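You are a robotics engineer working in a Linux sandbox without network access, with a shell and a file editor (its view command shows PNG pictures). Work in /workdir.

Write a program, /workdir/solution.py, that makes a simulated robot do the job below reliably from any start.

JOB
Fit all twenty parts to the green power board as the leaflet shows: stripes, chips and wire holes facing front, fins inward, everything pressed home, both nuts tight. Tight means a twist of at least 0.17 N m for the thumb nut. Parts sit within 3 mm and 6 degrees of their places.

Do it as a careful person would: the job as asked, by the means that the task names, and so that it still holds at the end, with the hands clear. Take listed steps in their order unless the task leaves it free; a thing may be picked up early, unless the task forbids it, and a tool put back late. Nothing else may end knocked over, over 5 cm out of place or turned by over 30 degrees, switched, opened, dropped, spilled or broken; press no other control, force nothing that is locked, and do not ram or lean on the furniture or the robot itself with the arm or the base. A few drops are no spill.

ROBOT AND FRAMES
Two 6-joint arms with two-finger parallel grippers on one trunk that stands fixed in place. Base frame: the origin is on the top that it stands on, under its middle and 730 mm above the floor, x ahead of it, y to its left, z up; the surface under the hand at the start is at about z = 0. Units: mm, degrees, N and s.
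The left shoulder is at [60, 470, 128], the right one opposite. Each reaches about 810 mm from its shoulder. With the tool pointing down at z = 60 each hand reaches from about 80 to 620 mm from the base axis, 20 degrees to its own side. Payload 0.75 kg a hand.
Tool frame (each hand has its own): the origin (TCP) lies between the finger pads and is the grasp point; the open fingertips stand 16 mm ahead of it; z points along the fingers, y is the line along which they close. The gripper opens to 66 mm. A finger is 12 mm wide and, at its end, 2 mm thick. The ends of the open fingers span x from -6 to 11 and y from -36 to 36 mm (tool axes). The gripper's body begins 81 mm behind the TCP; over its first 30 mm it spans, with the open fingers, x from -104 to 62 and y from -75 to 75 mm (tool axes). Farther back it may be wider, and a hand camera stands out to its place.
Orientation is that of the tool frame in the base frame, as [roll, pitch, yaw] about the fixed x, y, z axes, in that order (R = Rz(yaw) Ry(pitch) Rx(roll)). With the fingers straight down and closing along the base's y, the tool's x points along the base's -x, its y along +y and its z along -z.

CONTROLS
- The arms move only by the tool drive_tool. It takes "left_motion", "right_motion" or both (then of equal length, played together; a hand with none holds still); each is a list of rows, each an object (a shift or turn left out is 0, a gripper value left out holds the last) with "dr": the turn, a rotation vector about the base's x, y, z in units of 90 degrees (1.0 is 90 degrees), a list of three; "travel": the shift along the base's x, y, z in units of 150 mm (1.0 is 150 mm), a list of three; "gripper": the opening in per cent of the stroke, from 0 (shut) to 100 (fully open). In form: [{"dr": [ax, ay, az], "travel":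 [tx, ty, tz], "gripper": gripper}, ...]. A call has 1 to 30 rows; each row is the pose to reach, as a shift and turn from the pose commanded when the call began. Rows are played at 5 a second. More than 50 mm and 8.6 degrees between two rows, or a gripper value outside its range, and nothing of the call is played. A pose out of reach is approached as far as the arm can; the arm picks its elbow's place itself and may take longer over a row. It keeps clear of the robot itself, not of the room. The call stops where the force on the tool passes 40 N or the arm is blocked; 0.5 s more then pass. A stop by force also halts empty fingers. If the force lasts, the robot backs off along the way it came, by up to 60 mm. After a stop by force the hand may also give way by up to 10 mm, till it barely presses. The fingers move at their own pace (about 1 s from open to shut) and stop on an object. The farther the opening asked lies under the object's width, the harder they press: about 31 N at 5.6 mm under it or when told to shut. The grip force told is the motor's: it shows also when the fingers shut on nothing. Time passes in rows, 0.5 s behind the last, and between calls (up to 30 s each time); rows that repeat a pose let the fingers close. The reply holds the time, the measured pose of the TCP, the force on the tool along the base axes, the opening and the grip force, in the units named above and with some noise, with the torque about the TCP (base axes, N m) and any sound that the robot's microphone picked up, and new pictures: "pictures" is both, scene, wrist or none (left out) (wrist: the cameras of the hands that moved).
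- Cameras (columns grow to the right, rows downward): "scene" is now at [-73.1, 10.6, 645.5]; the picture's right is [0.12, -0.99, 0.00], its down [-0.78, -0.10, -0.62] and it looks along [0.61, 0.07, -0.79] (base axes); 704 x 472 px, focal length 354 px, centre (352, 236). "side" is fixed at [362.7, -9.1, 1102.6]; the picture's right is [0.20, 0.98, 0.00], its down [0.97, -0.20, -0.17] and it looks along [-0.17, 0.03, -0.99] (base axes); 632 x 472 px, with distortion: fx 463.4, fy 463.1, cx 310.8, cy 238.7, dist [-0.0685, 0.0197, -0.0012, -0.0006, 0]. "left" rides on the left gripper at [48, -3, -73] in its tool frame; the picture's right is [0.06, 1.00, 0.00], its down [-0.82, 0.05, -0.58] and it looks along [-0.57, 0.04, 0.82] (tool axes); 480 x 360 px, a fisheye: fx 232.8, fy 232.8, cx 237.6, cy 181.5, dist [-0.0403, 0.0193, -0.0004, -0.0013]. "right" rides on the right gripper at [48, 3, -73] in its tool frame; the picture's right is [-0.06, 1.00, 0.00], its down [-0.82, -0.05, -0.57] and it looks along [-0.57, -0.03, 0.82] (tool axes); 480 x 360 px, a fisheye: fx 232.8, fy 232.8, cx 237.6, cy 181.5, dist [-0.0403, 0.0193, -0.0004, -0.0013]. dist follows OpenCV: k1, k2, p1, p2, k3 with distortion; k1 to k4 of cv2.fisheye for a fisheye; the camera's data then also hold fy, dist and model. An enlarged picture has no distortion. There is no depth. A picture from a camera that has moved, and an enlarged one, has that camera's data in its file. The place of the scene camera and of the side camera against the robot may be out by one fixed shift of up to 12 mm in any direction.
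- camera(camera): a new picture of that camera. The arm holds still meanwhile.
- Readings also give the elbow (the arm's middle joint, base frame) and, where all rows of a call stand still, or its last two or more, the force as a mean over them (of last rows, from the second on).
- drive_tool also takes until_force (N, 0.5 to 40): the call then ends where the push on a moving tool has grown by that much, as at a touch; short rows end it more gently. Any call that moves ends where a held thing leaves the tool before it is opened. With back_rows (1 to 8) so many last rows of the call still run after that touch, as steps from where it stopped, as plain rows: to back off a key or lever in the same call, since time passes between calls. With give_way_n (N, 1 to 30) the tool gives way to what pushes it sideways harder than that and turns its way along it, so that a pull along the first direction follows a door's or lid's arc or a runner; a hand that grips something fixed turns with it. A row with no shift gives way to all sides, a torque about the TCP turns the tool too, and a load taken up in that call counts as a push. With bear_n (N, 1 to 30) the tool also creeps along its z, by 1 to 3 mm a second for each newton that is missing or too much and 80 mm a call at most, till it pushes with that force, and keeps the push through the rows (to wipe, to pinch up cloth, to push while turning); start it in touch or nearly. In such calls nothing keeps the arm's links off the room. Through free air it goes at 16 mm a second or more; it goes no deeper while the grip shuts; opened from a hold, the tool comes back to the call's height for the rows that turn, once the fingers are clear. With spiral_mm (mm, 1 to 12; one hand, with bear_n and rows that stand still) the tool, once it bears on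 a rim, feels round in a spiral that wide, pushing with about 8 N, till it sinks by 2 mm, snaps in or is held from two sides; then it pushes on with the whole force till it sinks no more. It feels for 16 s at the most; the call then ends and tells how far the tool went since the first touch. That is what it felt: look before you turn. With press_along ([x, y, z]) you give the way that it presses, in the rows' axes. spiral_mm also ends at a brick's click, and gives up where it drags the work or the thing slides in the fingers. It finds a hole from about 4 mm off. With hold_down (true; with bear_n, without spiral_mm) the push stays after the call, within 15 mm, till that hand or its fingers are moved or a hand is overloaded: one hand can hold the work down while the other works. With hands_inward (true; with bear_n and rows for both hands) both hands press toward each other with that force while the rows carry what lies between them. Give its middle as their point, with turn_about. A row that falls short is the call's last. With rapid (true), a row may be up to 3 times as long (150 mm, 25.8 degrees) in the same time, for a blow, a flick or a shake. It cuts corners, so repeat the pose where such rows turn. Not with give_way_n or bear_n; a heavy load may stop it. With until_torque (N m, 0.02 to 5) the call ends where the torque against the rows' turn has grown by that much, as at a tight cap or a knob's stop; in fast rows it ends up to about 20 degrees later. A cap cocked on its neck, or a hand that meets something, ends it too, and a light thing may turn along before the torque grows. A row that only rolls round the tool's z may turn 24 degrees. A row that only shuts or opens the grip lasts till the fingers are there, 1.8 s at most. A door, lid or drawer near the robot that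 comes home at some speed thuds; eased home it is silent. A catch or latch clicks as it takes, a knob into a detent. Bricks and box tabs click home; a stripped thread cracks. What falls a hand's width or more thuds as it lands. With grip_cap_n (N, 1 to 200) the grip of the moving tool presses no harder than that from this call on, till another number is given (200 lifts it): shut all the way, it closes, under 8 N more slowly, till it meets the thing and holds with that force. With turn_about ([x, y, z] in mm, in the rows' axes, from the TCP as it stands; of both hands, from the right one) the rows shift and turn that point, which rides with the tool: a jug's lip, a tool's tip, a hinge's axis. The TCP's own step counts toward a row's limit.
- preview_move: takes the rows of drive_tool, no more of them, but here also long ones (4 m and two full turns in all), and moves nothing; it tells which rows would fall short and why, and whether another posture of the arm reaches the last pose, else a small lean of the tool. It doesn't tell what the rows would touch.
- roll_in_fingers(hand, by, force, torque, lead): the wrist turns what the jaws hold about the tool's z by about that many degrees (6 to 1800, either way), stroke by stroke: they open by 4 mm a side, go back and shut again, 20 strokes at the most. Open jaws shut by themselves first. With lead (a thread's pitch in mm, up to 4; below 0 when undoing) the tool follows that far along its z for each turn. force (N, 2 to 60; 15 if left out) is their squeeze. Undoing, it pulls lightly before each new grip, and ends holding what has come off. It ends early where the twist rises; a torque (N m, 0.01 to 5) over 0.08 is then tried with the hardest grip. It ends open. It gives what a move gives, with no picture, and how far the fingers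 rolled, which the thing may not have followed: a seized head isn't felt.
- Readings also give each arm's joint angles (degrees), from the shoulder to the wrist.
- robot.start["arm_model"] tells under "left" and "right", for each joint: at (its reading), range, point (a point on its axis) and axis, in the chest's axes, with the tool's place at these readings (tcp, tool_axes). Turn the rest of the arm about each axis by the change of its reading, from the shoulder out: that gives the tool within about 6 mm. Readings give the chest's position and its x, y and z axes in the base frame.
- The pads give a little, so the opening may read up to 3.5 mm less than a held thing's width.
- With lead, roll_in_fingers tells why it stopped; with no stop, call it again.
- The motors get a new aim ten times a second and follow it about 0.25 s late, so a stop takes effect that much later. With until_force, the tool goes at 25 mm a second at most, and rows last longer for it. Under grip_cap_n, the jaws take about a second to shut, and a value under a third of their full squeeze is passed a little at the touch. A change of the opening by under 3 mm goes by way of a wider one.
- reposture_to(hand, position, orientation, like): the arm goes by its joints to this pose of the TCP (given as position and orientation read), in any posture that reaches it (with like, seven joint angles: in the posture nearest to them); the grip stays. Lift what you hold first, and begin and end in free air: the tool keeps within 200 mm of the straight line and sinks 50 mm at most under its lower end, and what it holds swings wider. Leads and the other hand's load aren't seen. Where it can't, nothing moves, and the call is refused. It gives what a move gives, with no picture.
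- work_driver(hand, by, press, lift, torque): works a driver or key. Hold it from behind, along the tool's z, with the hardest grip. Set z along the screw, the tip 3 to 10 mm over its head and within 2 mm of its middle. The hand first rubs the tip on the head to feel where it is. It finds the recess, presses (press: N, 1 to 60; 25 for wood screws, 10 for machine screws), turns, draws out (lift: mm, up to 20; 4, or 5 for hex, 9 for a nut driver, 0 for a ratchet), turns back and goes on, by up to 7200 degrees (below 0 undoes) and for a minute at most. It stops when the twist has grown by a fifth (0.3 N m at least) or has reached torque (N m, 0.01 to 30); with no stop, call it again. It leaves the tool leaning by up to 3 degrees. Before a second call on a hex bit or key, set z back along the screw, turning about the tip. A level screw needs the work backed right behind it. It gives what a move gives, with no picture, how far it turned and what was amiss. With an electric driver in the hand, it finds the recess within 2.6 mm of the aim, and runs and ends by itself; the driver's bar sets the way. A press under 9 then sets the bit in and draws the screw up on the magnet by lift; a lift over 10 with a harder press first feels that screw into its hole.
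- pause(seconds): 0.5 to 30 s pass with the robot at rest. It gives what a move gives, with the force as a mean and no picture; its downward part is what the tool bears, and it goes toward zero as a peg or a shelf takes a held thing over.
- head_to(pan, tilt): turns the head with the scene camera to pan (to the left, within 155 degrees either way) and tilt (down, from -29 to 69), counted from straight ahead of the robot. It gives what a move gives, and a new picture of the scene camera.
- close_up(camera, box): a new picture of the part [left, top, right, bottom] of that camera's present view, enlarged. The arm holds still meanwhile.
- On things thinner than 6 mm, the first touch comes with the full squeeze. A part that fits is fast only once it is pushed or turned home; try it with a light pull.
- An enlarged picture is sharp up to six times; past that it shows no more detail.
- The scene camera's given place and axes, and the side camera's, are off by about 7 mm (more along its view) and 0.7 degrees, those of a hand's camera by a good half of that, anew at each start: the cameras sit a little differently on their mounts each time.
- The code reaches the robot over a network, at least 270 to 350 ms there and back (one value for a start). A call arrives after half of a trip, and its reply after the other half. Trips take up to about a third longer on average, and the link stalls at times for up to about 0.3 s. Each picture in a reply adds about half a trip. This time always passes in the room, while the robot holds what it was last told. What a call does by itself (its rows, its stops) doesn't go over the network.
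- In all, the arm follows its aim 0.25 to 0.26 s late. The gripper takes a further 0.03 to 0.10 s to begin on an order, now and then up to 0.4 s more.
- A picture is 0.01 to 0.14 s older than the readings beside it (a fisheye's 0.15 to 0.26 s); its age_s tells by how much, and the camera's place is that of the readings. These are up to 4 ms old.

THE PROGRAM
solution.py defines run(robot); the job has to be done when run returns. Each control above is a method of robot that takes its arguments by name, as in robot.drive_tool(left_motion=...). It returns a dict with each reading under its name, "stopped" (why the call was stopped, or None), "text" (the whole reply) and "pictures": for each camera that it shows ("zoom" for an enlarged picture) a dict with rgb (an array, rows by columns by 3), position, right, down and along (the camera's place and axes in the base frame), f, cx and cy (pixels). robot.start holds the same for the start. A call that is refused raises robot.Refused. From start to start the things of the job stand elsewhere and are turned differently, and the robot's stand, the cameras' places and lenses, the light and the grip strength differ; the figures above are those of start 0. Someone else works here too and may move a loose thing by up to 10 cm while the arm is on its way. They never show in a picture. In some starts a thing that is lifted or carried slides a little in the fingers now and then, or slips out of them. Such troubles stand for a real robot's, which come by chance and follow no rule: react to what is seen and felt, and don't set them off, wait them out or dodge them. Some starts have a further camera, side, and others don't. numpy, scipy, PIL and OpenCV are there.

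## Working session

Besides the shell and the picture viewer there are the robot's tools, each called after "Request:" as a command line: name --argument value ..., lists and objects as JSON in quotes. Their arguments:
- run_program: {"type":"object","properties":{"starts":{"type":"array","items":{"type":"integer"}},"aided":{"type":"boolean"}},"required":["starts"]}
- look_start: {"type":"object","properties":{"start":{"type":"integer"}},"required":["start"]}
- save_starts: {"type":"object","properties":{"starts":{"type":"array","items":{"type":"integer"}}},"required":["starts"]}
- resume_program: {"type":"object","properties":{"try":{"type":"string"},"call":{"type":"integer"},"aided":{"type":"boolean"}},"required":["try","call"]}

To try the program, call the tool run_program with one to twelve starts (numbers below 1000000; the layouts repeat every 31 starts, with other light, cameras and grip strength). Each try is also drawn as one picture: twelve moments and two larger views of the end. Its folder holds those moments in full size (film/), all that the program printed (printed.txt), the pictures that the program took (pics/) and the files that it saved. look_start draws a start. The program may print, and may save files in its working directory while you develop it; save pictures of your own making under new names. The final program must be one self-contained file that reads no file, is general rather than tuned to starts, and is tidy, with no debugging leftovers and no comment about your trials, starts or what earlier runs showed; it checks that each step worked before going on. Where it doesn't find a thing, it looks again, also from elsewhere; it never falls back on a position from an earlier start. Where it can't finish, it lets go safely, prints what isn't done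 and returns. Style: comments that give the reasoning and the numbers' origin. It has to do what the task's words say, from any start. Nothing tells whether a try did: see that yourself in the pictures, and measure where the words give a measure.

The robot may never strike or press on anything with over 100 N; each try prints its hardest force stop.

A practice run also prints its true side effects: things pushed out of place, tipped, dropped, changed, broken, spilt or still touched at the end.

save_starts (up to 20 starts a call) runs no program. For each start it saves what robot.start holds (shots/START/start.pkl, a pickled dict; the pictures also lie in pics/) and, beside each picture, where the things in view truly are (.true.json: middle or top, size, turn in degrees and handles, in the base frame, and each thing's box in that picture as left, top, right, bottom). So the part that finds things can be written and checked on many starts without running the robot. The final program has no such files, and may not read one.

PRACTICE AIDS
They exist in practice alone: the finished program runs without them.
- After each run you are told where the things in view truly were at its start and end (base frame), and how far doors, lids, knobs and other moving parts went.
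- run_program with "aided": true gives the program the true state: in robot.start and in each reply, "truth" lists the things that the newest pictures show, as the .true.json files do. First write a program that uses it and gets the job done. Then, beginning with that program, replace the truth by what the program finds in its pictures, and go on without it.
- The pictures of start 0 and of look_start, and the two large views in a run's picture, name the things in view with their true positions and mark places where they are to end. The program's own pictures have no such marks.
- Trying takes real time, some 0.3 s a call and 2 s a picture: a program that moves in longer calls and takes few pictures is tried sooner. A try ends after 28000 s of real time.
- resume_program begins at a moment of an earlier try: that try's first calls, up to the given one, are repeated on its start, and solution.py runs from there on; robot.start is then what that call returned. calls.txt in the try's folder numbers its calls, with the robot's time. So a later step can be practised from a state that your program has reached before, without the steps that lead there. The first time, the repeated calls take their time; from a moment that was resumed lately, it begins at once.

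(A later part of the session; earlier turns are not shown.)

```bash
cd /workdir; cat src/d_arm.py
```

```text
# ------------------------------------------------------------------------------------------------
# One arm. Its readings lie up to 25 mm and 7 degrees from the truth, but steadily so: the hand's
# camera measures the difference, and it is kept as an error of the joint angles.
# ------------------------------------------------------------------------------------------------

JOINTS = [0, 1, 3, 4, 5, 6]                    # the third of the seven readings never moves
DOWN = pose(yaw=180, roll=180)                 # fingers down, closing along y, camera in front
TIPS = pose(2.5, 0, 16)                        # the middle between the fingertips, in the tool frame
FULL_OPENING = 66.0
WIDE = (80, 10, 400, 330)                      # the part of a hand's picture that looks past the fingers
# Friction stops each joint this far short of its aim (the shoulder's share grows with the reach),
# and the arm's weight pulls the joints off their aims by about the second set of angles.
PLAY, PLAY_PER_MM = np.array([0.1, 0.3, 0.4, 0.2, 0.25, 0.2]), np.array([0, 0.0015, 0, 0, 0, 0])
USUAL_SAG, SAG_SPREAD = np.array([0, 0.7, 0.55, -0.1, -0.2, 0]), np.array([0.5, 1, 1, 0.5, 0.5, 0.5])
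# The joints' springs in N mm per square degree, so that force x (mm per degree) / this is degrees.
STIFFNESS = np.array([13.0, 80.0, 70.0, 10.0, 11.0, 3.2])


class Trouble(Exception):
    """A step didn't work."""


class Mistaken(Trouble):
    """A part lies otherwise than was thought, and now it is known how."""


class Link:
    """The robot, with its newest readings."""

    def __init__(self, robot):
        self.robot, self.reading = robot, robot.start
        self.heard = ''           # sounds since this was last emptied

    def call(self, name, **arguments):
        try:
            reply = getattr(self.robot, name)(**arguments)
        except self.robot.Refused as refusal:
            raise Trouble(f'the robot refused: {refusal}') from refusal
        if 'left_position' in reply:
            self.reading = reply
        self.heard += str(reply.get('heard', ''))
        dbg_call(name, arguments, reply)  #DBG
        return reply

    def close_up(self, camera, pixels, size, least):
        """An enlarged picture that holds the pixels, at least `least` wide."""
        middle = (pixels.min(0) + pixels.max(0)) / 2
        half = np.minimum(np.maximum(np.ptp(pixels, axis=0), least), size) / 2
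        middle = np.clip(middle, half, size - half)
        frame = [int(round(v)) for v in np.r_[middle - half, middle + half]]
        return self.call('close_up', camera=camera, box=frame)['pictures']['zoom']


@functools.lru_cache(maxsize=64)
def fingers(opening):
    return Shape(finger_pair(opening))


@functools.lru_cache(maxsize=64)
def hand(opening):
    return Shape(finger_pair(opening) + gripper_body())


@functools.lru_cache(maxsize=64)
def hand_skin(opening):
    wedges, knuckles, shanks = (finger_pair(opening)[k::3] for k in range(3))
    return np.vstack([skin(wedges, 10), skin(knuckles, 1), skin(shanks, 3), skin(gripper_body(), 6)])


def blend(samples, q):
    """A smooth blend of (joint angles, value) samples that passes through the last one."""
    if not samples:
        return np.zeros(6)
    seen, values = (np.array(v) for v in zip(*samples[-60:]))

    def likeness(a, b, width):
        return np.exp(-0.5 * (((a[:, None] - b) / (width * np.array([1, 1, 1, 1, 1, 2]))) ** 2).sum(2))

    weights = np.linalg.solve(4 + likeness(seen, seen, 45) + 0.1 * np.eye(len(seen)), values)
    here, last = (4 + likeness(np.array([q, seen[-1]]), seen, 45)) @ weights
    return here + (values[-1] - last) * likeness(q[None], seen[-1:], 25)[0, 0]


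class Arm:
    def __init__(self, link, side):
        self.link, self.side = link, side
        start = link.reading
        model, chest = start['arm_model'][side], np.array(start['chest position'])
        self.rest, self.limits = np.array(model['at'])[JOINTS], np.array(model['range'])[JOINTS]
        self.points, self.axes = np.array(model['point'])[JOINTS] + chest, np.array(model['axis'])[JOINTS]
        self.axes /= norm(self.axes, axis=1)[:, None]
        self.sense = np.sign(self.axes[0, 2])    # the left arm's rolling joints count the other way
        self.ready = pose(270, -270 * self.sense, 230) @ DOWN        # in free air, on the way to everything
        self.rest_tool = pose(*(np.array(model['tcp']) + chest))
        self.rest_tool[:3, :3] = Rotation.from_matrix(np.array(model['tool_axes']).T).as_matrix()
        self.lens = {k: v for k, v in start['pictures'][side].items() if k != 'rgb'}
        self.lens_size = np.array(start['pictures'][side]['rgb'].shape[1::-1])
        self.mount = inv(self.read()) @ camera_pose(self.lens)
        self.fixes = []           # (joint angles as read, their error) of each look
        self.sag, self.sags = USUAL_SAG, []      # as it is now, and (joint angles, sag) at earlier stops
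        self.command = self.read()               # the pose that the rows have come to
        self.adrift = True        # whether that is unsure, as it is after a stop
        self.held = None          # (shape, pose in the tool frame) of what the fingers hold
        self.parked = self.meets = False         # whether it is out of the way, or at the other hand

    # Kinematics

    def forward(self, q, jacobian=False):
        T, axes, points = np.eye(4), [], []
        for axis, point, angle in zip(self.axes, self.points, q - self.rest):
            axes.append(T[:3, :3] @ axis)
            points.append(apply(T, point))
            turn = step(np.r_[point, axis * angle])
            turn[:3, 3] -= turn[:3, :3] @ point
            T = T @ turn
        T = T @ self.rest_tool
        if jacobian:
            return T, np.r_[np.radians(np.cross(axes, T[:3, 3] - points)).T, np.transpose(axes)]
        return T

    def posture(self, T):
        """Rough joint angles for a pose, if there are any. The last three axes meet in the wrist."""
        wrist = apply(T @ inv(self.rest_tool), self.points[4]) - self.points[1]
        upper, fore, span = norm(self.points[2] - self.points[1]), norm(self.points[4] - self.points[2]), norm(wrist)
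        if not 100 < span < upper + fore - 1:
            return None
        heading, slope = np.degrees([np.arctan2(wrist[1], wrist[0]), np.arccos(wrist[2] / span)])
        # The elbow sits 11 degrees ahead of the line that the shoulder's angle is counted to.
        shoulder = slope - np.degrees(np.arccos((upper ** 2 + span ** 2 - fore ** 2) / (2 * upper * span))) - 11
        forearm = slope + np.degrees(np.arccos((fore ** 2 + span ** 2 - upper ** 2) / (2 * fore * span)))
        z = (inv(pose(yaw=heading, pitch=forearm)) @ T)[:3, :3]
        twist, bend, roll = np.degrees([np.arctan2(z[1, 2], z[0, 2]), np.arctan2(norm(z[:2, 2]), z[2, 2]),
                                        np.arctan2(z[2, 1], -z[2, 0])])
        return np.array([self.sense * heading, shoulder, forearm - shoulder, self.sense * twist, bend, self.sense * roll])

    def solve(self, T, q=None):
        """Joint angles for a pose, from a guess or in the usual posture; None if there are none."""
        q = self.posture(T) if q is None else q
        for _ in range(0 if q is None else 40):
            now, jacobian = self.forward(q, True)
            miss = np.r_[T[:3, 3] - now[:3, 3], unstep(T @ inv(now))[3:]]
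            if norm(miss) < 1e-3:
                return np.r_[q[:5], wrap(q[5])]
            change = np.linalg.lstsq(jacobian, miss, rcond=None)[0]
            q = q + change * min(1, 15 / np.abs(change).max())
        return None

    def get(self, name):
        return np.array(self.link.reading[f'{self.side}_{name}'])

    def read(self):
        return pose(*self.get('position'), *self.get('orientation')[::-1])

    def joints(self):
        q = self.get('joint angles')[JOINTS]
        exact = self.solve(self.read(), q)
        return q if exact is None else exact

    def error(self, q):
        return blend(self.fixes, q)

    def tool(self):
        """Where the tool truly is, as far as is known."""
        q = self.joints()
        return self.forward(q + self.error(q))

    def aim(self, T):
        """The joint readings at which the tool truly has the pose T; None if it's out of reach."""
        true = self.solve(T)
        if true is None:
            return None
        q = true - self.error(true - self.error(true))
        inside = (q > self.limits[:, 0] + 2) & (q < self.limits[:, 1] - 2)
        return q if inside.all() else None

    def outward(self, T):
        """The level direction from the shoulder to a pose, and the distance."""
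        way = np.r_[T[:2, 3] - self.points[0, :2], 0]
        return way / norm(way), norm(way)

    def within_reach(self, T):
        """A pose in free air, drawn towards the shoulder as far as it has to be."""
        drawn = (pose(*-by * self.outward(T)[0]) @ T for by in (0, 10, 20, 35, 60, 100))
        return next((T for T in drawn if (q := self.aim(T)) is not None and q[2] > 24), T)

    # Moves

    def rows(self, path):
        return [{'travel': ((T[:3, 3] - self.command[:3, 3]) / 150).tolist(),
                 'dr': (unstep(T @ inv(self.command))[3:] / 90).tolist()} for T in path]

    def drive(self, path, opening=None, **options):
        """Commands a list of poses, five a second."""
        for first in range(0, len(path), 25):
            rows = self.rows(path[first:first + 25])
            if opening is not None:
                rows[0]['gripper'] = float(np.clip(100 * opening / FULL_OPENING, 0, 100))
            reply = self.link.call('drive_tool', **{self.side + '_motion': rows}, **options)
            self.command = path[first + len(rows) - 1]
            # A stop leaves the arm slack where it is; a search that ran out leaves it pulling sideways.
            if reply['stopped'] or 'spiral_mm' in options or any('out of reach' in key for key in reply):
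                self.command, self.adrift = self.forward(self.joints() - self.sag), True
                if not reply['stopped']:
                    self.regain_command()
                break
        self.check_hold()
        return reply

    def check_hold(self):
        if self.held and self.get('opening') < 0.3:
            self.held = None
            raise Trouble('it slipped out of the fingers')

    def by_joints(self, q):
        """Goes by the joints. Rows only tell changes; this move, to a pose given in full, makes the command known."""
        T = self.forward(q - self.sag)
        turn = Rotation.from_matrix(T[:3, :3]).as_euler('xyz', degrees=True)
        reply = self.link.call('reposture_to', hand=self.side, position=T[:3, 3].tolist(), orientation=turn.tolist(),
                               like=np.insert(q, 2, 0).tolist())
        self.command, self.adrift = T, False
        if reply['stopped']:
            self.command, self.adrift = self.forward(self.joints() - self.sag), True
        return reply

    def regain_command(self):
        with contextlib.suppress(Trouble):
            self.by_joints(self.joints())

    def swing(self, T):
        """Goes to a true pose through free air, for moves that turn the hand a long way."""
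        self.sag, self.parked = USUAL_SAG, False
        try:
            reply = self.by_joints(self.needed(T))
        except Trouble:               # the robot finds its way more easily from there
            self.by_joints(self.needed(self.ready))
            reply = self.by_joints(self.needed(T))
        self.check_hold()
        if reply['stopped']:
            raise Trouble('the hand met something')

    def commanded(self):
        q = self.solve(self.command, self.joints())
        return self.joints() if q is None else q

    def between(self, q0, q1, share):
        """A pose on the straight way. The hand turns as its joints would, so the wrist can't wind past its stop."""
        T = self.forward(q0 + share * (q1 - q0))
        T[:3, 3] = (1 - share) * self.forward(q0)[:3, 3] + share * self.forward(q1)[:3, 3]
        return T

    def line(self, q0, q1, pace):
        """Rows from q0 to q1 that start and end gently, at most `pace` mm and 8 degrees apart."""
        marks = [self.between(q0, q1, s) for s in np.linspace(0, 1, 9)]
        angle = 8 * max(norm(unstep(b @ inv(a))[3:]) for a, b in zip(marks, marks[1:]))
        count = int(np.ceil(1.3 * max(norm(marks[-1][:3, 3] - marks[0][:3, 3]) / pace, angle / 8, 0.1)))
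        return [self.between(q0, q1, 0.5 * t + 0.5 * t * t * (3 - 2 * t)) for t in np.arange(1, count + 1) / count]

    def needed(self, T):
        q = self.aim(T)
        if q is None:
            raise Trouble('out of reach')
        return q

    def clears_itself(self, T):
        """Whether the hand can come down on T without meeting the arm's own base or the mast."""
        outward, reach = self.outward(T)
        if reach > 280 and norm(T[:2, 3]) > 210:
            return True
        # The command may lie some millimetres lower and nearer than the pose that it brings about.
        joints = [self.aim(pose(*(shift - 5 * outward)) @ T) for shift in ((0, 0, 105), (0, 0, 50), (0, 0, -6))]
        if any(q is None for q in joints):
            return False
        path = self.line(self.commanded(), joints[0], 45)[::4] + [self.forward(q) for q in joints]
        reply = self.link.call('preview_move', **{self.side + '_motion': self.rows(path)})
        return not any('fall short' in key for key in reply)

    def lead(self, q, change):
        """What a command needs beyond the angles q for the joints to go on the way of `change`."""
        reach = self.outward(self.forward(q))[1]
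        return np.clip(change / 0.1, -1, 1) * (PLAY + PLAY_PER_MM * reach) - self.sag

    def move(self, T, opening=None, pace=45.0, free=True):
        """Goes straight to the true pose T.

        The first row takes up the joints' play, so that all of them set off together. A short move
        through `free` air shows how far the sag was misjudged.
        """
        self.parked = False
        if free and self.adrift:
            self.regain_command()
        q0, q1 = self.joints(), self.needed(T)
        early, late = self.solve(self.between(q0, q1, 0.05), q0), self.solve(self.between(q0, q1, 0.95), q1)
        if early is None or late is None:
            raise Trouble('out of reach')
        start = q0 + self.lead(q0, 20 * (early - q0))
        far = np.abs(q1 - q0)[:3].max() > 15
        if far:
            self.sags.append((q0, self.sag))
            weights = [np.exp(-0.5 * (norm((q - q1)[1:3]) / 15) ** 2) for q, _ in self.sags]
            self.sag = np.average([USUAL_SAG] + [sag for _, sag in self.sags], 0, [0.1] + weights)
        path = self.line(self.commanded(), start, 45) + self.line(start, q1 + self.lead(q1, 20 * (q1 - late)), pace)
        reply = self.drive(path + path[-1:] * int(far), opening)
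        if free and reply['stopped']:
            raise Trouble('the hand met something')
        if free and not far:
            self.sag = self.sag + 0.5 * np.minimum(np.abs(q1 - q0) / 0.1, 1) * np.clip(self.joints() - q1, -0.6, 0.6)
            self.sag = np.clip(self.sag, USUAL_SAG - SAG_SPREAD, USUAL_SAG + SAG_SPREAD)
        note('    moved', unstep(inv(T @ DOWN) @ self.tool() @ DOWN), 'sag', self.sag, 'far' if far else '')  #DBG

    def miss(self, T, point):
        return apply(self.tool(), point) - apply(T, point)

    def home_in(self, T, point, aside, height=2.0, tries=3):
        """Moves to T until a point in the tool frame is that near its goal. Gives what is still missing."""
        for _ in range(tries):
            self.move(T, pace=12)
            miss = self.miss(T, point)
            if norm(miss[:2]) < aside and abs(miss[2]) < height:
                break
        return miss

    def press(self, T, force, point):
        """Bears down, at a point in the tool frame, on what holds the tool at the true pose T.

        Each joint is bent by just what that force asks of it, so that nothing is pushed sideways.
        """
        q = self.needed(T)
        tool, jacobian = self.forward(q, True)
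        lever = apply(tool, point) - tool[:3, 3]
        sinking = -(jacobian[2] + np.radians(np.cross(jacobian[3:].T, lever)[:, 2]))
        downward = np.linalg.solve(jacobian, [0, 0, -3, 0, 0, 0])
        path = self.line(self.commanded(), q + self.lead(q, downward) + force * sinking / STIFFNESS, 5)
        return self.drive(path + path[-1:] * 2)

    def slacken(self, opening=None):
        """Takes the command back to where the arm is."""
        path = self.line(self.commanded(), self.joints() - self.sag, 8)
        return self.drive(path + path[-1:] * (1 if opening is None else 2), opening)

    def rolled(self):
        """How far the last joint stands from its middle, counted like `roll`."""
        return self.sense * self.joints()[5]

    def roll(self, angle, pace=20.0, **options):
        """Turns the last joint alone, clockwise from above for a positive angle."""
        turns = np.linspace(0, angle, int(np.ceil(abs(angle) / pace)) + 1)[1:]
        return self.drive([self.command @ pose(yaw=a) for a in turns], **options)

    def grip(self, opening):
        return self.drive([self.command], float(min(opening, FULL_OPENING)))

    # Looks

    def view(self, points=None):
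        """A picture of the hand's camera: a wide one, or an enlarged one of points in the tool frame."""
        if points is None:
            pixels = np.reshape(WIDE, (2, 2))
        else:
            p = apply(inv(self.mount), points)
            radius = np.hypot(p[:, 0], p[:, 1])[:, None] + 1e-9
            pixels = self.lens['f'] * p[:, :2] / radius * np.arctan2(radius, p[:, 2:]) + (self.lens['cx'], self.lens['cy'])
            pixels = np.clip(np.vstack([pixels - 12, pixels + 12]), WIDE[:2], WIDE[2:])
        picture = self.link.close_up(self.side, pixels, self.lens_size, 80)
        tool = self.tool()
        return View(picture, tool @ self.mount, self.carried(tool)[:1])

    def carried(self, tool):
        """The fingers and what they hold, for the tool at a given pose."""
        things = [(fingers(round(float(self.get('opening')))), tool)]
        return things + ([(self.held[0], tool @ self.held[1])] if self.held else [])

    def measure_mount(self):
        """The camera sits some millimetres off its stated place; the fingertips show by how much.

        A look at another opening has to bear the result out.
        """
        for count, opening in enumerate((40, 26, 48, 32)):
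            self.grip(opening)
            view = self.view(apply(TIPS, [(x, y, z) for x in (-15, 15) for y in (-40, 40) for z in (0, -30)]))
            view.T = self.mount
            tips = Shape(finger_pair(float(self.get('opening'))))
            fit = Fit([view], [(tips, np.eye(4))], [], self.mount, [4, 4, 5, 0.15, 0.15, 0.3])
            dbg_fit('mount', fit, view)  #DBG
            if fit.quality > 0.6:
                agrees = count and norm(fit.step[:3]) < 1.5
                self.mount = self.mount @ step(-fit.step / 2) if agrees else inv(fit.move) @ self.mount
                if agrees:
                    return
        raise Trouble('the fingers are not seen')

    def take_bearings(self, things, pivot):
        """Looks at things whose poses are known and learns where the tool is. Gives the picture."""
        view, q = self.view(), self.joints()
        cover = self.carried(view.T @ inv(self.mount))
        near = self.fixes and np.abs(q - self.fixes[-1][0]).max() < 15
        doubts = [[1.5, 1.5, 2, 0.7, 0.7, 0.7]] if near else []
        fit, move = None, np.eye(4)
        for doubt in doubts + ([[4, 4, 4, 1.5, 1.5, 1.5]] if self.fixes else []):
            fit = Fit([view], things, cover, pivot, doubt)
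            if fit.quality > 0.65:
                break
        if not fit or fit.quality <= 0.65:
            for _, rough in find(view, things, pivot, 45, range(-9, 10, 3), 1.8, cover=cover)[:3]:
                other = Fit([view], [(shape, rough @ T) for shape, T in things], cover, rough @ pivot, [3, 3, 9, 3, 3, 2.5])
                if not fit or other.quality > fit.quality:
                    fit, move = other, rough
                if fit.quality > 0.65:
                    break
        dbg_fit('bearings', fit, view, unstep(inv(pivot) @ fit.move @ move @ pivot))  #DBG
        if fit.quality < 0.5 or fit.count < 60:
            return None
        view.T = inv(fit.move @ move) @ view.T
        true = self.solve(view.T @ inv(self.mount), q)
        # Once both supports have been seen, a great jump means that one has been shifted, or mistaken.
        if true is None or (len(self.fixes) > 1 and norm(unstep(inv(pivot) @ fit.move @ move @ pivot)[:3]) > 22):
            return None
        self.fixes.append((q, wrap(true - q)))
        return view
```

```bash
cd /workdir; cat dev/ed.py; cat dev/lg.sh; cat exp/drop.py; cat src/z_dbg.py
```

```text
def edit(f,*pairs):
    s=open(f).read()
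    for a,b in pairs:
        assert s.count(a)==1,(f,a,s.count(a))
        s=s.replace(a,b)
    open(f,'w').write(s)
def between(f,a,b,new):
    s=open(f).read(); i=s.index(a); j=s.index(b,i); open(f,'w').write(s[:i]+new+s[j:])
def sub(name,a,b): edit(f'/workdir/src/{name}.py',(a,b))
#!/bin/bash
# lg.sh run from to [grep -v pattern]
awk -v a=${2:-0} -v b=${3:-99999} '$1>=a && $1<=b' /workdir/runs/$1/log.txt | grep -v "${4:-  drive }" | sed -E 's/ \+- \[.*//; s/\[ +/[/g; s/ +\]/]/g; s/  +/ /g; s/([0-9]\.[0-9])[0-9]/\1/g; s/\. / /g; s/\.\]/]/g; s/ q0\.([0-9]) / q.\1 /' | cut -c1-${W:-150}
PLAN = {31: [(0, .5), (9, .3)], 32: [(7, .1), (6, .5)], 33: [(7, .8), (10, .85)], 34: [(6, 0), (7, .45)], 35: [(18, .4), (9, .7)], 36: [(13, .6), (2, .2)], 37: [(5, .3), (16, .2)], 38: [(19, .3), (10, 0)], 39: [(1, .7), (8, .8)], 40: [(7, 0), (9, .5)], 41: [(6, .9), (11, .8)], 42: [(9, .1), (4, .8)]}
TRIES = 6


def run(robot):
    import traceback
    job = Job(robot); job.prepare(); DBG.views = True
    for k, share in PLAN[start_id(robot)]:
        part = job.bench.parts[k]
        try:
            arm = job.fetch(part)
            job.rise(arm)
            T = arm.tool(); way = np.r_[job.bench.place(part)[:2, 3] - T[:2, 3], 0]
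            if share: arm.move(pose(*share * way) @ T)
            arm.held = None
            arm.move(pose(*(share * way + 70 * way / norm(way))) @ T, opening=66)
        except Trouble as e:
            note('TROUBLE before', e)
        part.state = 'lost'; note('DROPPED', part.name)
        job.free_hands(); dbg_state(f'dropped{k}', job)
        for attempt in range(TRIES):
            try:
                if k in (11, 12, 13):
                    job.free_hands(); job.locate(part); arm = job.fetch(part)
                    job.travel(arm, job.over_place(arm, part, part.travel + 24)); job.sight_place(arm, part, [1.5, 0.8, 3, 1.5, 3, 1.5])
                else:
                    job.attempt(part)
                print('DONE', DBG.n, part.name); note('DONE', part.name)
                break
            except Trouble as e:
                note('TROUBLE', part.name, e); print('TROUBLE', DBG.n, part.name, e); part.state = 'stray' if isinstance(e, Mistaken) else 'lost'
            except Exception:
                print(traceback.format_exc()[-600:]); return
    try: job.free_hands()
    except Trouble as e: print(e)
import pickle as _pk, time as _tm
from PIL import Image as _Im, ImageDraw as _Dr
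np.set_printoptions(precision=2, suppress=True, linewidth=200)
class DBG:
    data = []; n = 0; pics = 0; t = 0.0; save = True; views = False; norock = False; all = False; askew = 0; log = open('log.txt', 'w')
def note(*a):
    print(DBG.n, '%.0fs' % DBG.t, *a, file=DBG.log, flush=True)
def dbg_call(name, kw, r):
    DBG.n += 1; DBG.t = r.get('time_s', DBG.t)
    if name in ('close_up', 'camera', 'head_to', 'preview_move'):
        if r.get('heard'): note('   heard', r['heard'])
        return
    h = kw.get('hand') or ('left' if 'left_motion' in kw else 'right')
    opts = {k: v for k, v in kw.items() if not k.endswith('_motion')}
    note('  ', name[:5], h[0], len(kw.get(h + '_motion', [])), opts or '', r[h + '_position'], 'F', r[h + '_force'], 'o', r[h + '_opening'], r[h + '_gripper_force'], r['stopped'] or '', *[f'{k}={v}' for k, v in r.items() if not k.startswith(('left_', 'right_', 'chest', 'head', 'text', 'time_s', 'stopped', 'pictures')) and 'joints allow' not in k], *([r[h + '_mean force']] if h + '_mean force' in r and 'bear_n' in kw else []))
def dbg_fit(tag, fit, view, extra=''):
    note('  fit', tag, 'q%.2f' % fit.quality, fit.count, fit.step, extra if len(extra) else '', '+-', fit.error)
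    if DBG.save:
        _pk.dump(dict(riders=[own for _, own in view.riders], T=view.T, f=view.f, centre=view.centre, traces=[(t.pixels.astype(np.float32)) for t in getattr(fit, 'traces', [])], borne=getattr(fit, 'borne', None), rgb=cv2.imencode('.jpg', view.raw[..., ::-1], [1, 93])[1]), open(f'f{DBG.n:04d}_{tag}.pkl', 'wb'))
def dbg_state(tag, obj):
    link = obj.link; robot = link.robot; link.robot = None; rd = link.reading
    link.reading = {k: v for k, v in rd.items() if k != 'pictures'}
    try: _pk.dump(obj.dump(), open(f's{DBG.n:04d}_{tag}.state', 'wb'))
    finally: link.robot = robot; link.reading = rd
IDS = {(399, 444): 31, (313, 389): 32, (325, 367): 33, (274, 316): 34, (361, 424): 35, (340, 323): 36, (313, 278): 37, (283, 309): 38, (307, 285): 39, (401, 393): 40, (248, 387): 41, (392, 448): 42}
def start_id(robot):
    p = robot.start['left_position']; k = min(IDS, key=lambda k: abs(k[0] - p[0]) + abs(k[1] - p[1])); return IDS[k]
def dbg_pack(view):
    return dict(T=view.T, f=view.f, centre=view.centre, traces=[], borne=None, rgb=cv2.imencode('.jpg', view.raw[..., ::-1], [1, 95])[1])
def dbg_unpack(d):
    return View(dict(rgb=cv2.imdecode(d['rgb'], 1)[..., ::-1].copy(), f=d['f'], cx=d['centre'][0], cy=d['centre'][1]), d['T'])
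```

```bash
cd /workdir; cat src/g_plan.py; cat src/f_bench.py
```

```text
# ------------------------------------------------------------------------------------------------
# Choosing grips. A route is a list of grips: the first picks the part up and the last fits it.
# Usually they are one. A part that lies on its side is turned upright by handing it over, and if
# only one hand reaches both the part and its place, by handing it back.
# Costs are weighed so that a millimetre of missing room counts 2 and ten degrees of lean count 1.
# ------------------------------------------------------------------------------------------------

CLEAR = 108.0              # height at which things cross the table; the highest part ends at 90
MEETING = (200, 0, 220)    # where the hands meet: over the bare table in front of the board
LEANS = (0, 8, -8, 15, -15, 22, -22, 30, -30, 38, -38, 45, -45)

# `pose` is the tool's in the part's frame; `twin` is the turn of the part that the grip takes for upright.
Grip = collections.namedtuple('Grip', 'cost arm pose width opening twin', defaults=[np.eye(4)])


def cheapest(grips):
    return sorted((grip for grip in grips if grip.cost < np.inf), key=lambda grip: grip.cost)


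def opened(width, play=14):
    return round(min(width + play, FULL_OPENING))


def embraces(part, grip, width):
    """Whether the fingertips are the first of the hand to meet the part, and meet it where it is that wide."""
    things, span = [(part.shape, np.eye(4))], 2000.0
    for side in (-1, 1):
        origin = apply(grip @ TIPS, (0, 1000 * side, 0))
        rays = apply(grip @ TIPS, [(0, 0, -back) for back in (0, 3, 6, 12)]) - origin
        span = span - cast(things, origin, rays / norm(rays, axis=1)[:, None])[0]
    return span.max() > 0.85 * width - 0.5 and gap(apply(grip, hand_skin(round(width + 2))), things) > 0


def room_for(tool, opening, things):
    """The hand's distance from the things. A thin post may pass between the hand's points, so theirs count too."""
    theirs = np.vstack([apply(T, shape.points) for shape, T in things])
    return min(gap(apply(tool, hand_skin(opening)), things), gap(theirs[theirs[:, 2] > 30], [(hand(opening), tool)]))


def strain(arm, tool, opening, things):
    """The cost of having the hand at a pose among the things."""
    q = arm.aim(tool)
    if q is None or arm.aim(raised(tool, 25)) is None or abs(q[5]) > 168 or abs(q[3]) > 110:
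        return np.inf
    points = hand_skin(opening)
    room, body = room_for(tool, opening, things), apply(tool, points[points[:, 2] < -60])[:, 2].min()
    # A straight elbow or wrist makes the hand hard to steer; a low body may meet what has no model.
    return np.inf if room <= 0 else (2 * max(0, 5 - room) + 0.2 * max(0, 50 - q[2]) + 0.8 * max(0, 44 - q[2])
                                     + 0.3 * max(0, 30 - q[4]) + 0.02 * max(0, abs(q[5]) - 90) + 0.2 * max(0, 55 - body))


def fitting_grips(part, arms, bench):
    grips = []
    for (rank, (width, frame)), half in itertools.product(enumerate(part.pinches), (0, 180)):
        # A nut has to turn about the wrist's axis. Other parts are tipped a little by a leaning hand's push.
        for lean in (0,) if part.stop else LEANS:
            grip = grip_at(frame @ pose(yaw=half), lean)
            for arm in arms if embraces(part, grip, width) else ():
                cost = strain(arm, bench.place(part) @ grip, opened(width, 8), bench.on('board', part))
                grips.append(Grip(cost + 1.5 * rank + 0.07 * abs(lean), arm, grip, width, opened(width)))
    # A packed part is kept the way round that it came, if that can be done.
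    extra = [0] + [8 * (part.state == 'packed')] * len(part.twins)
    return cheapest(g._replace(cost=g.cost + cost, pose=twin @ g.pose, twin=twin)
                    for g in cheapest(grips) for twin, cost in zip(part.twins, extra))


def holding_grips(part, arms):
    """Grips from all sides. Where there is room the tips go past the middle, which holds round things better."""
    grips = []
    for (width, frame), half, lean in itertools.product(part.holds, (0, 180), range(0, 360, 15)):
        for depth, cost in ((2, 0), (0, 1), (-4, 4)):
            grip = grip_at(frame @ pose(yaw=half), lean) @ pose(z=depth)
            if embraces(part, grip, width):
                cost += 0.08 * norm(frame[:3, 3] - part.shape.middle)
                grips += [Grip(cost, arm, grip, width, opened(width)) for arm in arms]
    return grips


def pick_pose(part, grip):
    """The tool's pose for picking. Fingers that are nearly level are kept so, and over the ground, or one would miss a flat part."""
    tips = part.T @ grip.pose @ TIPS
    if abs(tips[2, 1]) < 0.15:
        tips[:3, :3] = Rotation.align_vectors([tips[:3, 1] * (1, 1, 0)], [tips[:3, 1]])[0].as_matrix() @ tips[:3, :3]
    short = apply(part.T, part.shape.points)[:, 2].min() + 0.5 - (tips[2, 3] - 5 * abs(tips[2, 0]))
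    return raised(tips, np.clip(short, 0, 3)) @ inv(TIPS)


def way_up(tool):
    """The steepest way that the hand can come and go with a finger on either side of a thing."""
    up = (0, 0, 1) - tool[2, 1] * tool[:3, 1]
    return up / norm(up)


def as_pick(grip, part, things):
    """The grip, with the cost of picking the part up with it added."""
    tool = pick_pose(part, grip)
    tilt, askew = slant(tool[:3, 2], (0, 0, -1)), abs(90 - slant(tool[:3, 1], (0, 0, 1)))
    if tilt > 50 or gap(apply(tool, hand_skin(round(grip.width + 2))), things) <= 0:          # nothing else may be pinched
        return grip._replace(cost=np.inf)
    cost, opening = min((strain(grip.arm, tool, opened(grip.width, play), things) + extra, opened(grip.width, play))
                        for play, extra in ((14, 0), (8, 3)))
    if cost < np.inf and askew > 10 and min(room_for(pose(*way_up(tool) * by) @ tool, opening, things) for by in (15, 35)) <= 0:
        return grip._replace(cost=np.inf)
    repeats = sum(norm(T[:3, 3] - tool[:3, 3]) < 12 and angle_between(T, tool) < 20 for T in part.tried)
    return grip._replace(cost=grip.cost + cost + 0.03 * tilt + 0.05 * askew + 3 * repeats, opening=opening)


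def crowding(a, b):
    """The cost of two hands' holding a part together, while either of them opens."""
    room = 30.0
    for one, other, opening in ((a, b, round(a.width)), (a, b, a.opening), (b, a, b.opening)):
        shut = round(other.width)
        room = min(room, gap(apply(one.pose, hand_skin(opening)), [(hand(shut), other.pose)]),
                   gap(apply(other.pose, hand_skin(shut)), [(hand(opening), one.pose)]))
        if room < 3:
            return np.inf
    return max(0, 9 - room)


def facing(grips, others):
    """For each grip and each of the others, the other's cost and that of not coming from the opposite side."""
    ways, other_ways = (np.reshape([g.pose[:3, 2] for g in group], (-1, 3)) for group in (grips, others))
    angles = np.degrees(np.arccos(np.clip(ways @ other_ways.T, -1, 1)))
    two_hands = np.outer([g.arm.sense for g in grips], [g.arm.sense for g in others]) < 0
    return np.where(two_hands & (angles > 84), 0.04 * (180 - angles) + [g.cost for g in others], np.inf)


def partners(grip, others, outlook=0.0):
    """Up to three grips of the other hand to take the part from this one, with the cost of that added.

    `outlook` is the least that each of them will cost afterwards.
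    """
    costs = facing([grip], others)[0]
    tried = (others[k]._replace(cost=costs[k] + crowding(grip, others[k]))
             for k in np.argsort(costs + outlook)[:40] if (costs + outlook)[k] < np.inf)
    return cheapest(itertools.islice((g for g in tried if g.cost < np.inf), 3))


def routes(part, arms, bench):
    """The routes for a part, about the cheapest first. One that ends with None only takes it to the bare table."""
    things, ends = bench.everything(part), fitting_grips(part, arms, bench)
    direct = cheapest(as_pick(grip, part, things) for grip in ends)
    yield from ([grip] for grip in direct if grip.cost < 12)
    holds = holding_grips(part, arms)
    picks = cheapest(as_pick(grip, part, things) for grip in holds)
    starts = [[start for start in picks if start.arm is arm][:60] for arm in arms]

    def cost(route):          # a hand-over counts 5; a part that is laid down is no nearer to its place
        return sum(grip.cost + 5 if grip else 45 for grip in route) - 5

    found = [[grip] for grip in direct if grip.cost >= 12]
    found += [[start, end] for own in starts for start in own for end in partners(start, ends)[:1]]
    yield from sorted((route for route in found if cost(route) < 20), key=cost)[:30]
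    found, outlook = [route for route in found if cost(route) >= 20], facing(holds, ends).min(1, initial=np.inf)
    for start in (start for own in starts for start in own[:30:2]):
        found += [[start, hold, end] for hold in partners(start, holds, outlook) for end in partners(hold, ends)[:1]]
        found += [[start, None]]
    yield from sorted(found, key=cost)[:100]


def meeting(part, hands):
    """A pose of the part at which two hands, given as (arm, tool's pose in the part's frame), both reach it well."""
    across = sum(arm.sense * grip[:3, 2] for arm, grip in hands)
    level = step(np.r_[0, 0, 0, Rotation.align_vectors([[0, 1, 0]], [across])[0].as_rotvec(degrees=True)])
    best, least = None, np.inf
    for spin, yaw in itertools.product(range(0, 360, 15), (0, -20, 20)):
        T, cost = pose(*MEETING, yaw, spin) @ level @ pose(*-part.shape.middle), 0.0
        for (arm, grip), back in itertools.product(hands, (0, 80)):
            tool = T @ grip @ pose(z=-back)
            q = arm.aim(tool)
            if q is None or max(abs(q[3]), abs(q[5])) > 160 or apply(tool, hand_skin(40))[:, 2].min() < CLEAR:
                cost = np.inf
                break
            cost += 0.02 * abs(q[3]) + 0.01 * abs(q[5]) + 0.3 * max(0, 35 - q[4]) + 0.3 * max(0, q[4] - 110)
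        if cost < least:
            best, least = T, cost
    return best
# ------------------------------------------------------------------------------------------------
# What stands where. All poses are in one world frame: the base frame as the head's camera sees it,
# levelled on the board.
# ------------------------------------------------------------------------------------------------

BOARD_HEIGHT, MAT_HEIGHT = 22.0, 14.0          # top faces of the board and of the foam, over the table


class Bench:
    """The three supports, that is the board and the left and the right mat, and the parts on them."""

    def __init__(self, link):
        self.link, self.parts = link, kit()
        self.shapes = {'board': Shape(board()), 'left': Shape(mat(125, 122.5)), 'right': Shape(mat(100, 110))}
        self.table = Shape(table()), np.eye(4)
        self.T = {}
        self.head = self.eye = None
        self.first_views = []     # the table as it was at first

    def place(self, part):
        return self.T['board'] @ part.place

    def usual(self, part):
        """A part's poses in its mat and on the board."""
        return self.T[part.side] @ part.rest, self.place(part)

    def on(self, support, but=None):
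        """A support and its parts. The board's own print is a better guide than parts that have play."""
        if support == 'board':
            parts = [(p.shape.blank, p.T) for p in self.parts if p.state == 'fitted' and p is not but]
        else:
            parts = [(p.shape, p.T) for p in self.parts if p.state == 'packed' and p.side == support and p is not but]
        return [(self.shapes[support], self.T[support]), *parts]

    def everything(self, but=None):
        return [thing for support in self.T for thing in self.on(support, but)] + [self.table]

    def nearest(self, point):
        return min(self.T, key=lambda support: norm(self.T[support][:2, 3] - point[:2]))

    def bare(self):
        """Places on the table, in front of the board's jig and beside the mast."""
        return [(self.T['board'][0, 3] - 185, y) for y in (-170, -130, 130, 170)]

    def ground(self, point):
        """The height of the support or the table under a point."""
        things = [(self.shapes[support], T) for support, T in self.T.items()]
        return max(0.0, 200 - cast(things, np.r_[point[:2], 200], np.array([[0, 0, -1.0]]))[0][0])

    def sunk(self, points):
        """How deep the points lie under the top of the table or of a support, at most."""
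        depths = [-points[:, 2]]
        for support, T in self.T.items():
            local, top = apply(inv(T), points), self.shapes[support].solids[0].points.max(0)
            depths.append((top - np.c_[np.abs(local[:, :2]), local[:, 2]]).min(1))
        return np.max(depths)

    def view(self, points):
        """An enlarged picture of the head's camera that holds the points."""
        p = apply(inv(self.eye), points)
        pixels = self.head['f'] * p[:, :2] / p[:, 2:] + (self.head['cx'], self.head['cy'])
        return View(self.link.close_up('scene', pixels, self.head['size'], self.head['size'] / 6), self.eye)

    def overview(self):
        fields = [((90, 560), y) for y in (340, 0, -340)] + [((-70, 130), y) for y in (200, -200)]
        return [self.view([(x, y + side, 0) for x in span for side in (-200, 200)]) for span, y in fields]

    def search(self, things, about, reach, yaws, doubt):
        """The pose of a group of things that stands within `reach` of the pose `about`."""
        def placed(T):
            return [(shape, T @ own) for shape, own in things]

        view = self.view(corners(things[0][0], about, reach) * (1, 1, 0))
        for _, move in find(view, placed(about), about, reach, yaws, 3.0)[:3]:
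            T = move @ about
            close = self.view(np.vstack([corners(shape, own, 8) for shape, own in placed(T)]))
            fit = Fit([close], placed(T), [], T, doubt)
            dbg_fit('search', fit, close)  #DBG
            if fit.quality > 0.55:
                return fit.move @ T
        raise Trouble('the board or a mat is not seen')

    def survey(self, tilt):
        picture = self.link.call('head_to', pan=0, tilt=tilt)['pictures']['scene']
        self.head = {k: picture[k] for k in ('f', 'cx', 'cy')} | {'size': np.array(picture['rgb'].shape[1::-1])}
        self.eye = camera_pose(picture)
        T = self.search([(self.shapes['board'], np.eye(4))], pose(340, 40, BOARD_HEIGHT), 110, range(-12, 13, 4),
                        [3, 3, 10, 1, 1, 2])
        # The head's camera errs mostly along its view, and the board is level at a known height.
        ray = T[:3, 3] - self.eye[:3, 3]
        self.T['board'] = pose(*(T[:3, 3] + ray * (BOARD_HEIGHT - T[2, 3]) / ray[2]), yaw_of(T))
        self.eye = self.T['board'] @ inv(T) @ self.eye
        for side, y in (('left', 385), ('right', -290)):
            self.find_mat(side, pose(330, y, MAT_HEIGHT), 140, 48)
        self.first_views = self.overview()
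        note('board', {k: unstep(v) for k, v in self.T.items()})  #DBG

    def find_mat(self, side, about, reach, turn):
        packed = [p for p in self.parts if p.side == side and p.state == 'packed']
        things = [(self.shapes[side], np.eye(4))] + [(p.shape, p.rest) for p in packed]
        T = self.search(things, about, reach, range(-turn, turn + 1, 4), [3, 3, 0.5, 0.1, 0.1, 3])
        self.T[side] = pose(*T[:2, 3], MAT_HEIGHT, yaw_of(T))
        for part in packed:
            part.T = self.T[side] @ part.rest

    def sightings(self, part):
        """Places at which the head seems to see a lost part, the plainest first."""
        known = self.everything(part)
        gone = [(p.shape, self.usual(p)[0]) for p in self.parts if p.state != 'packed']
        found = [spot for view, first in zip(self.overview(), self.first_views)
                 for spot in spots(view, part.shape, known, (first, gone), 4)]
        points = [point for _, point in sorted(found, key=lambda spot: -spot[0])]
        return [p for k, p in enumerate(points) if all(norm(p - other) > 20 for other in points[:k])]
```

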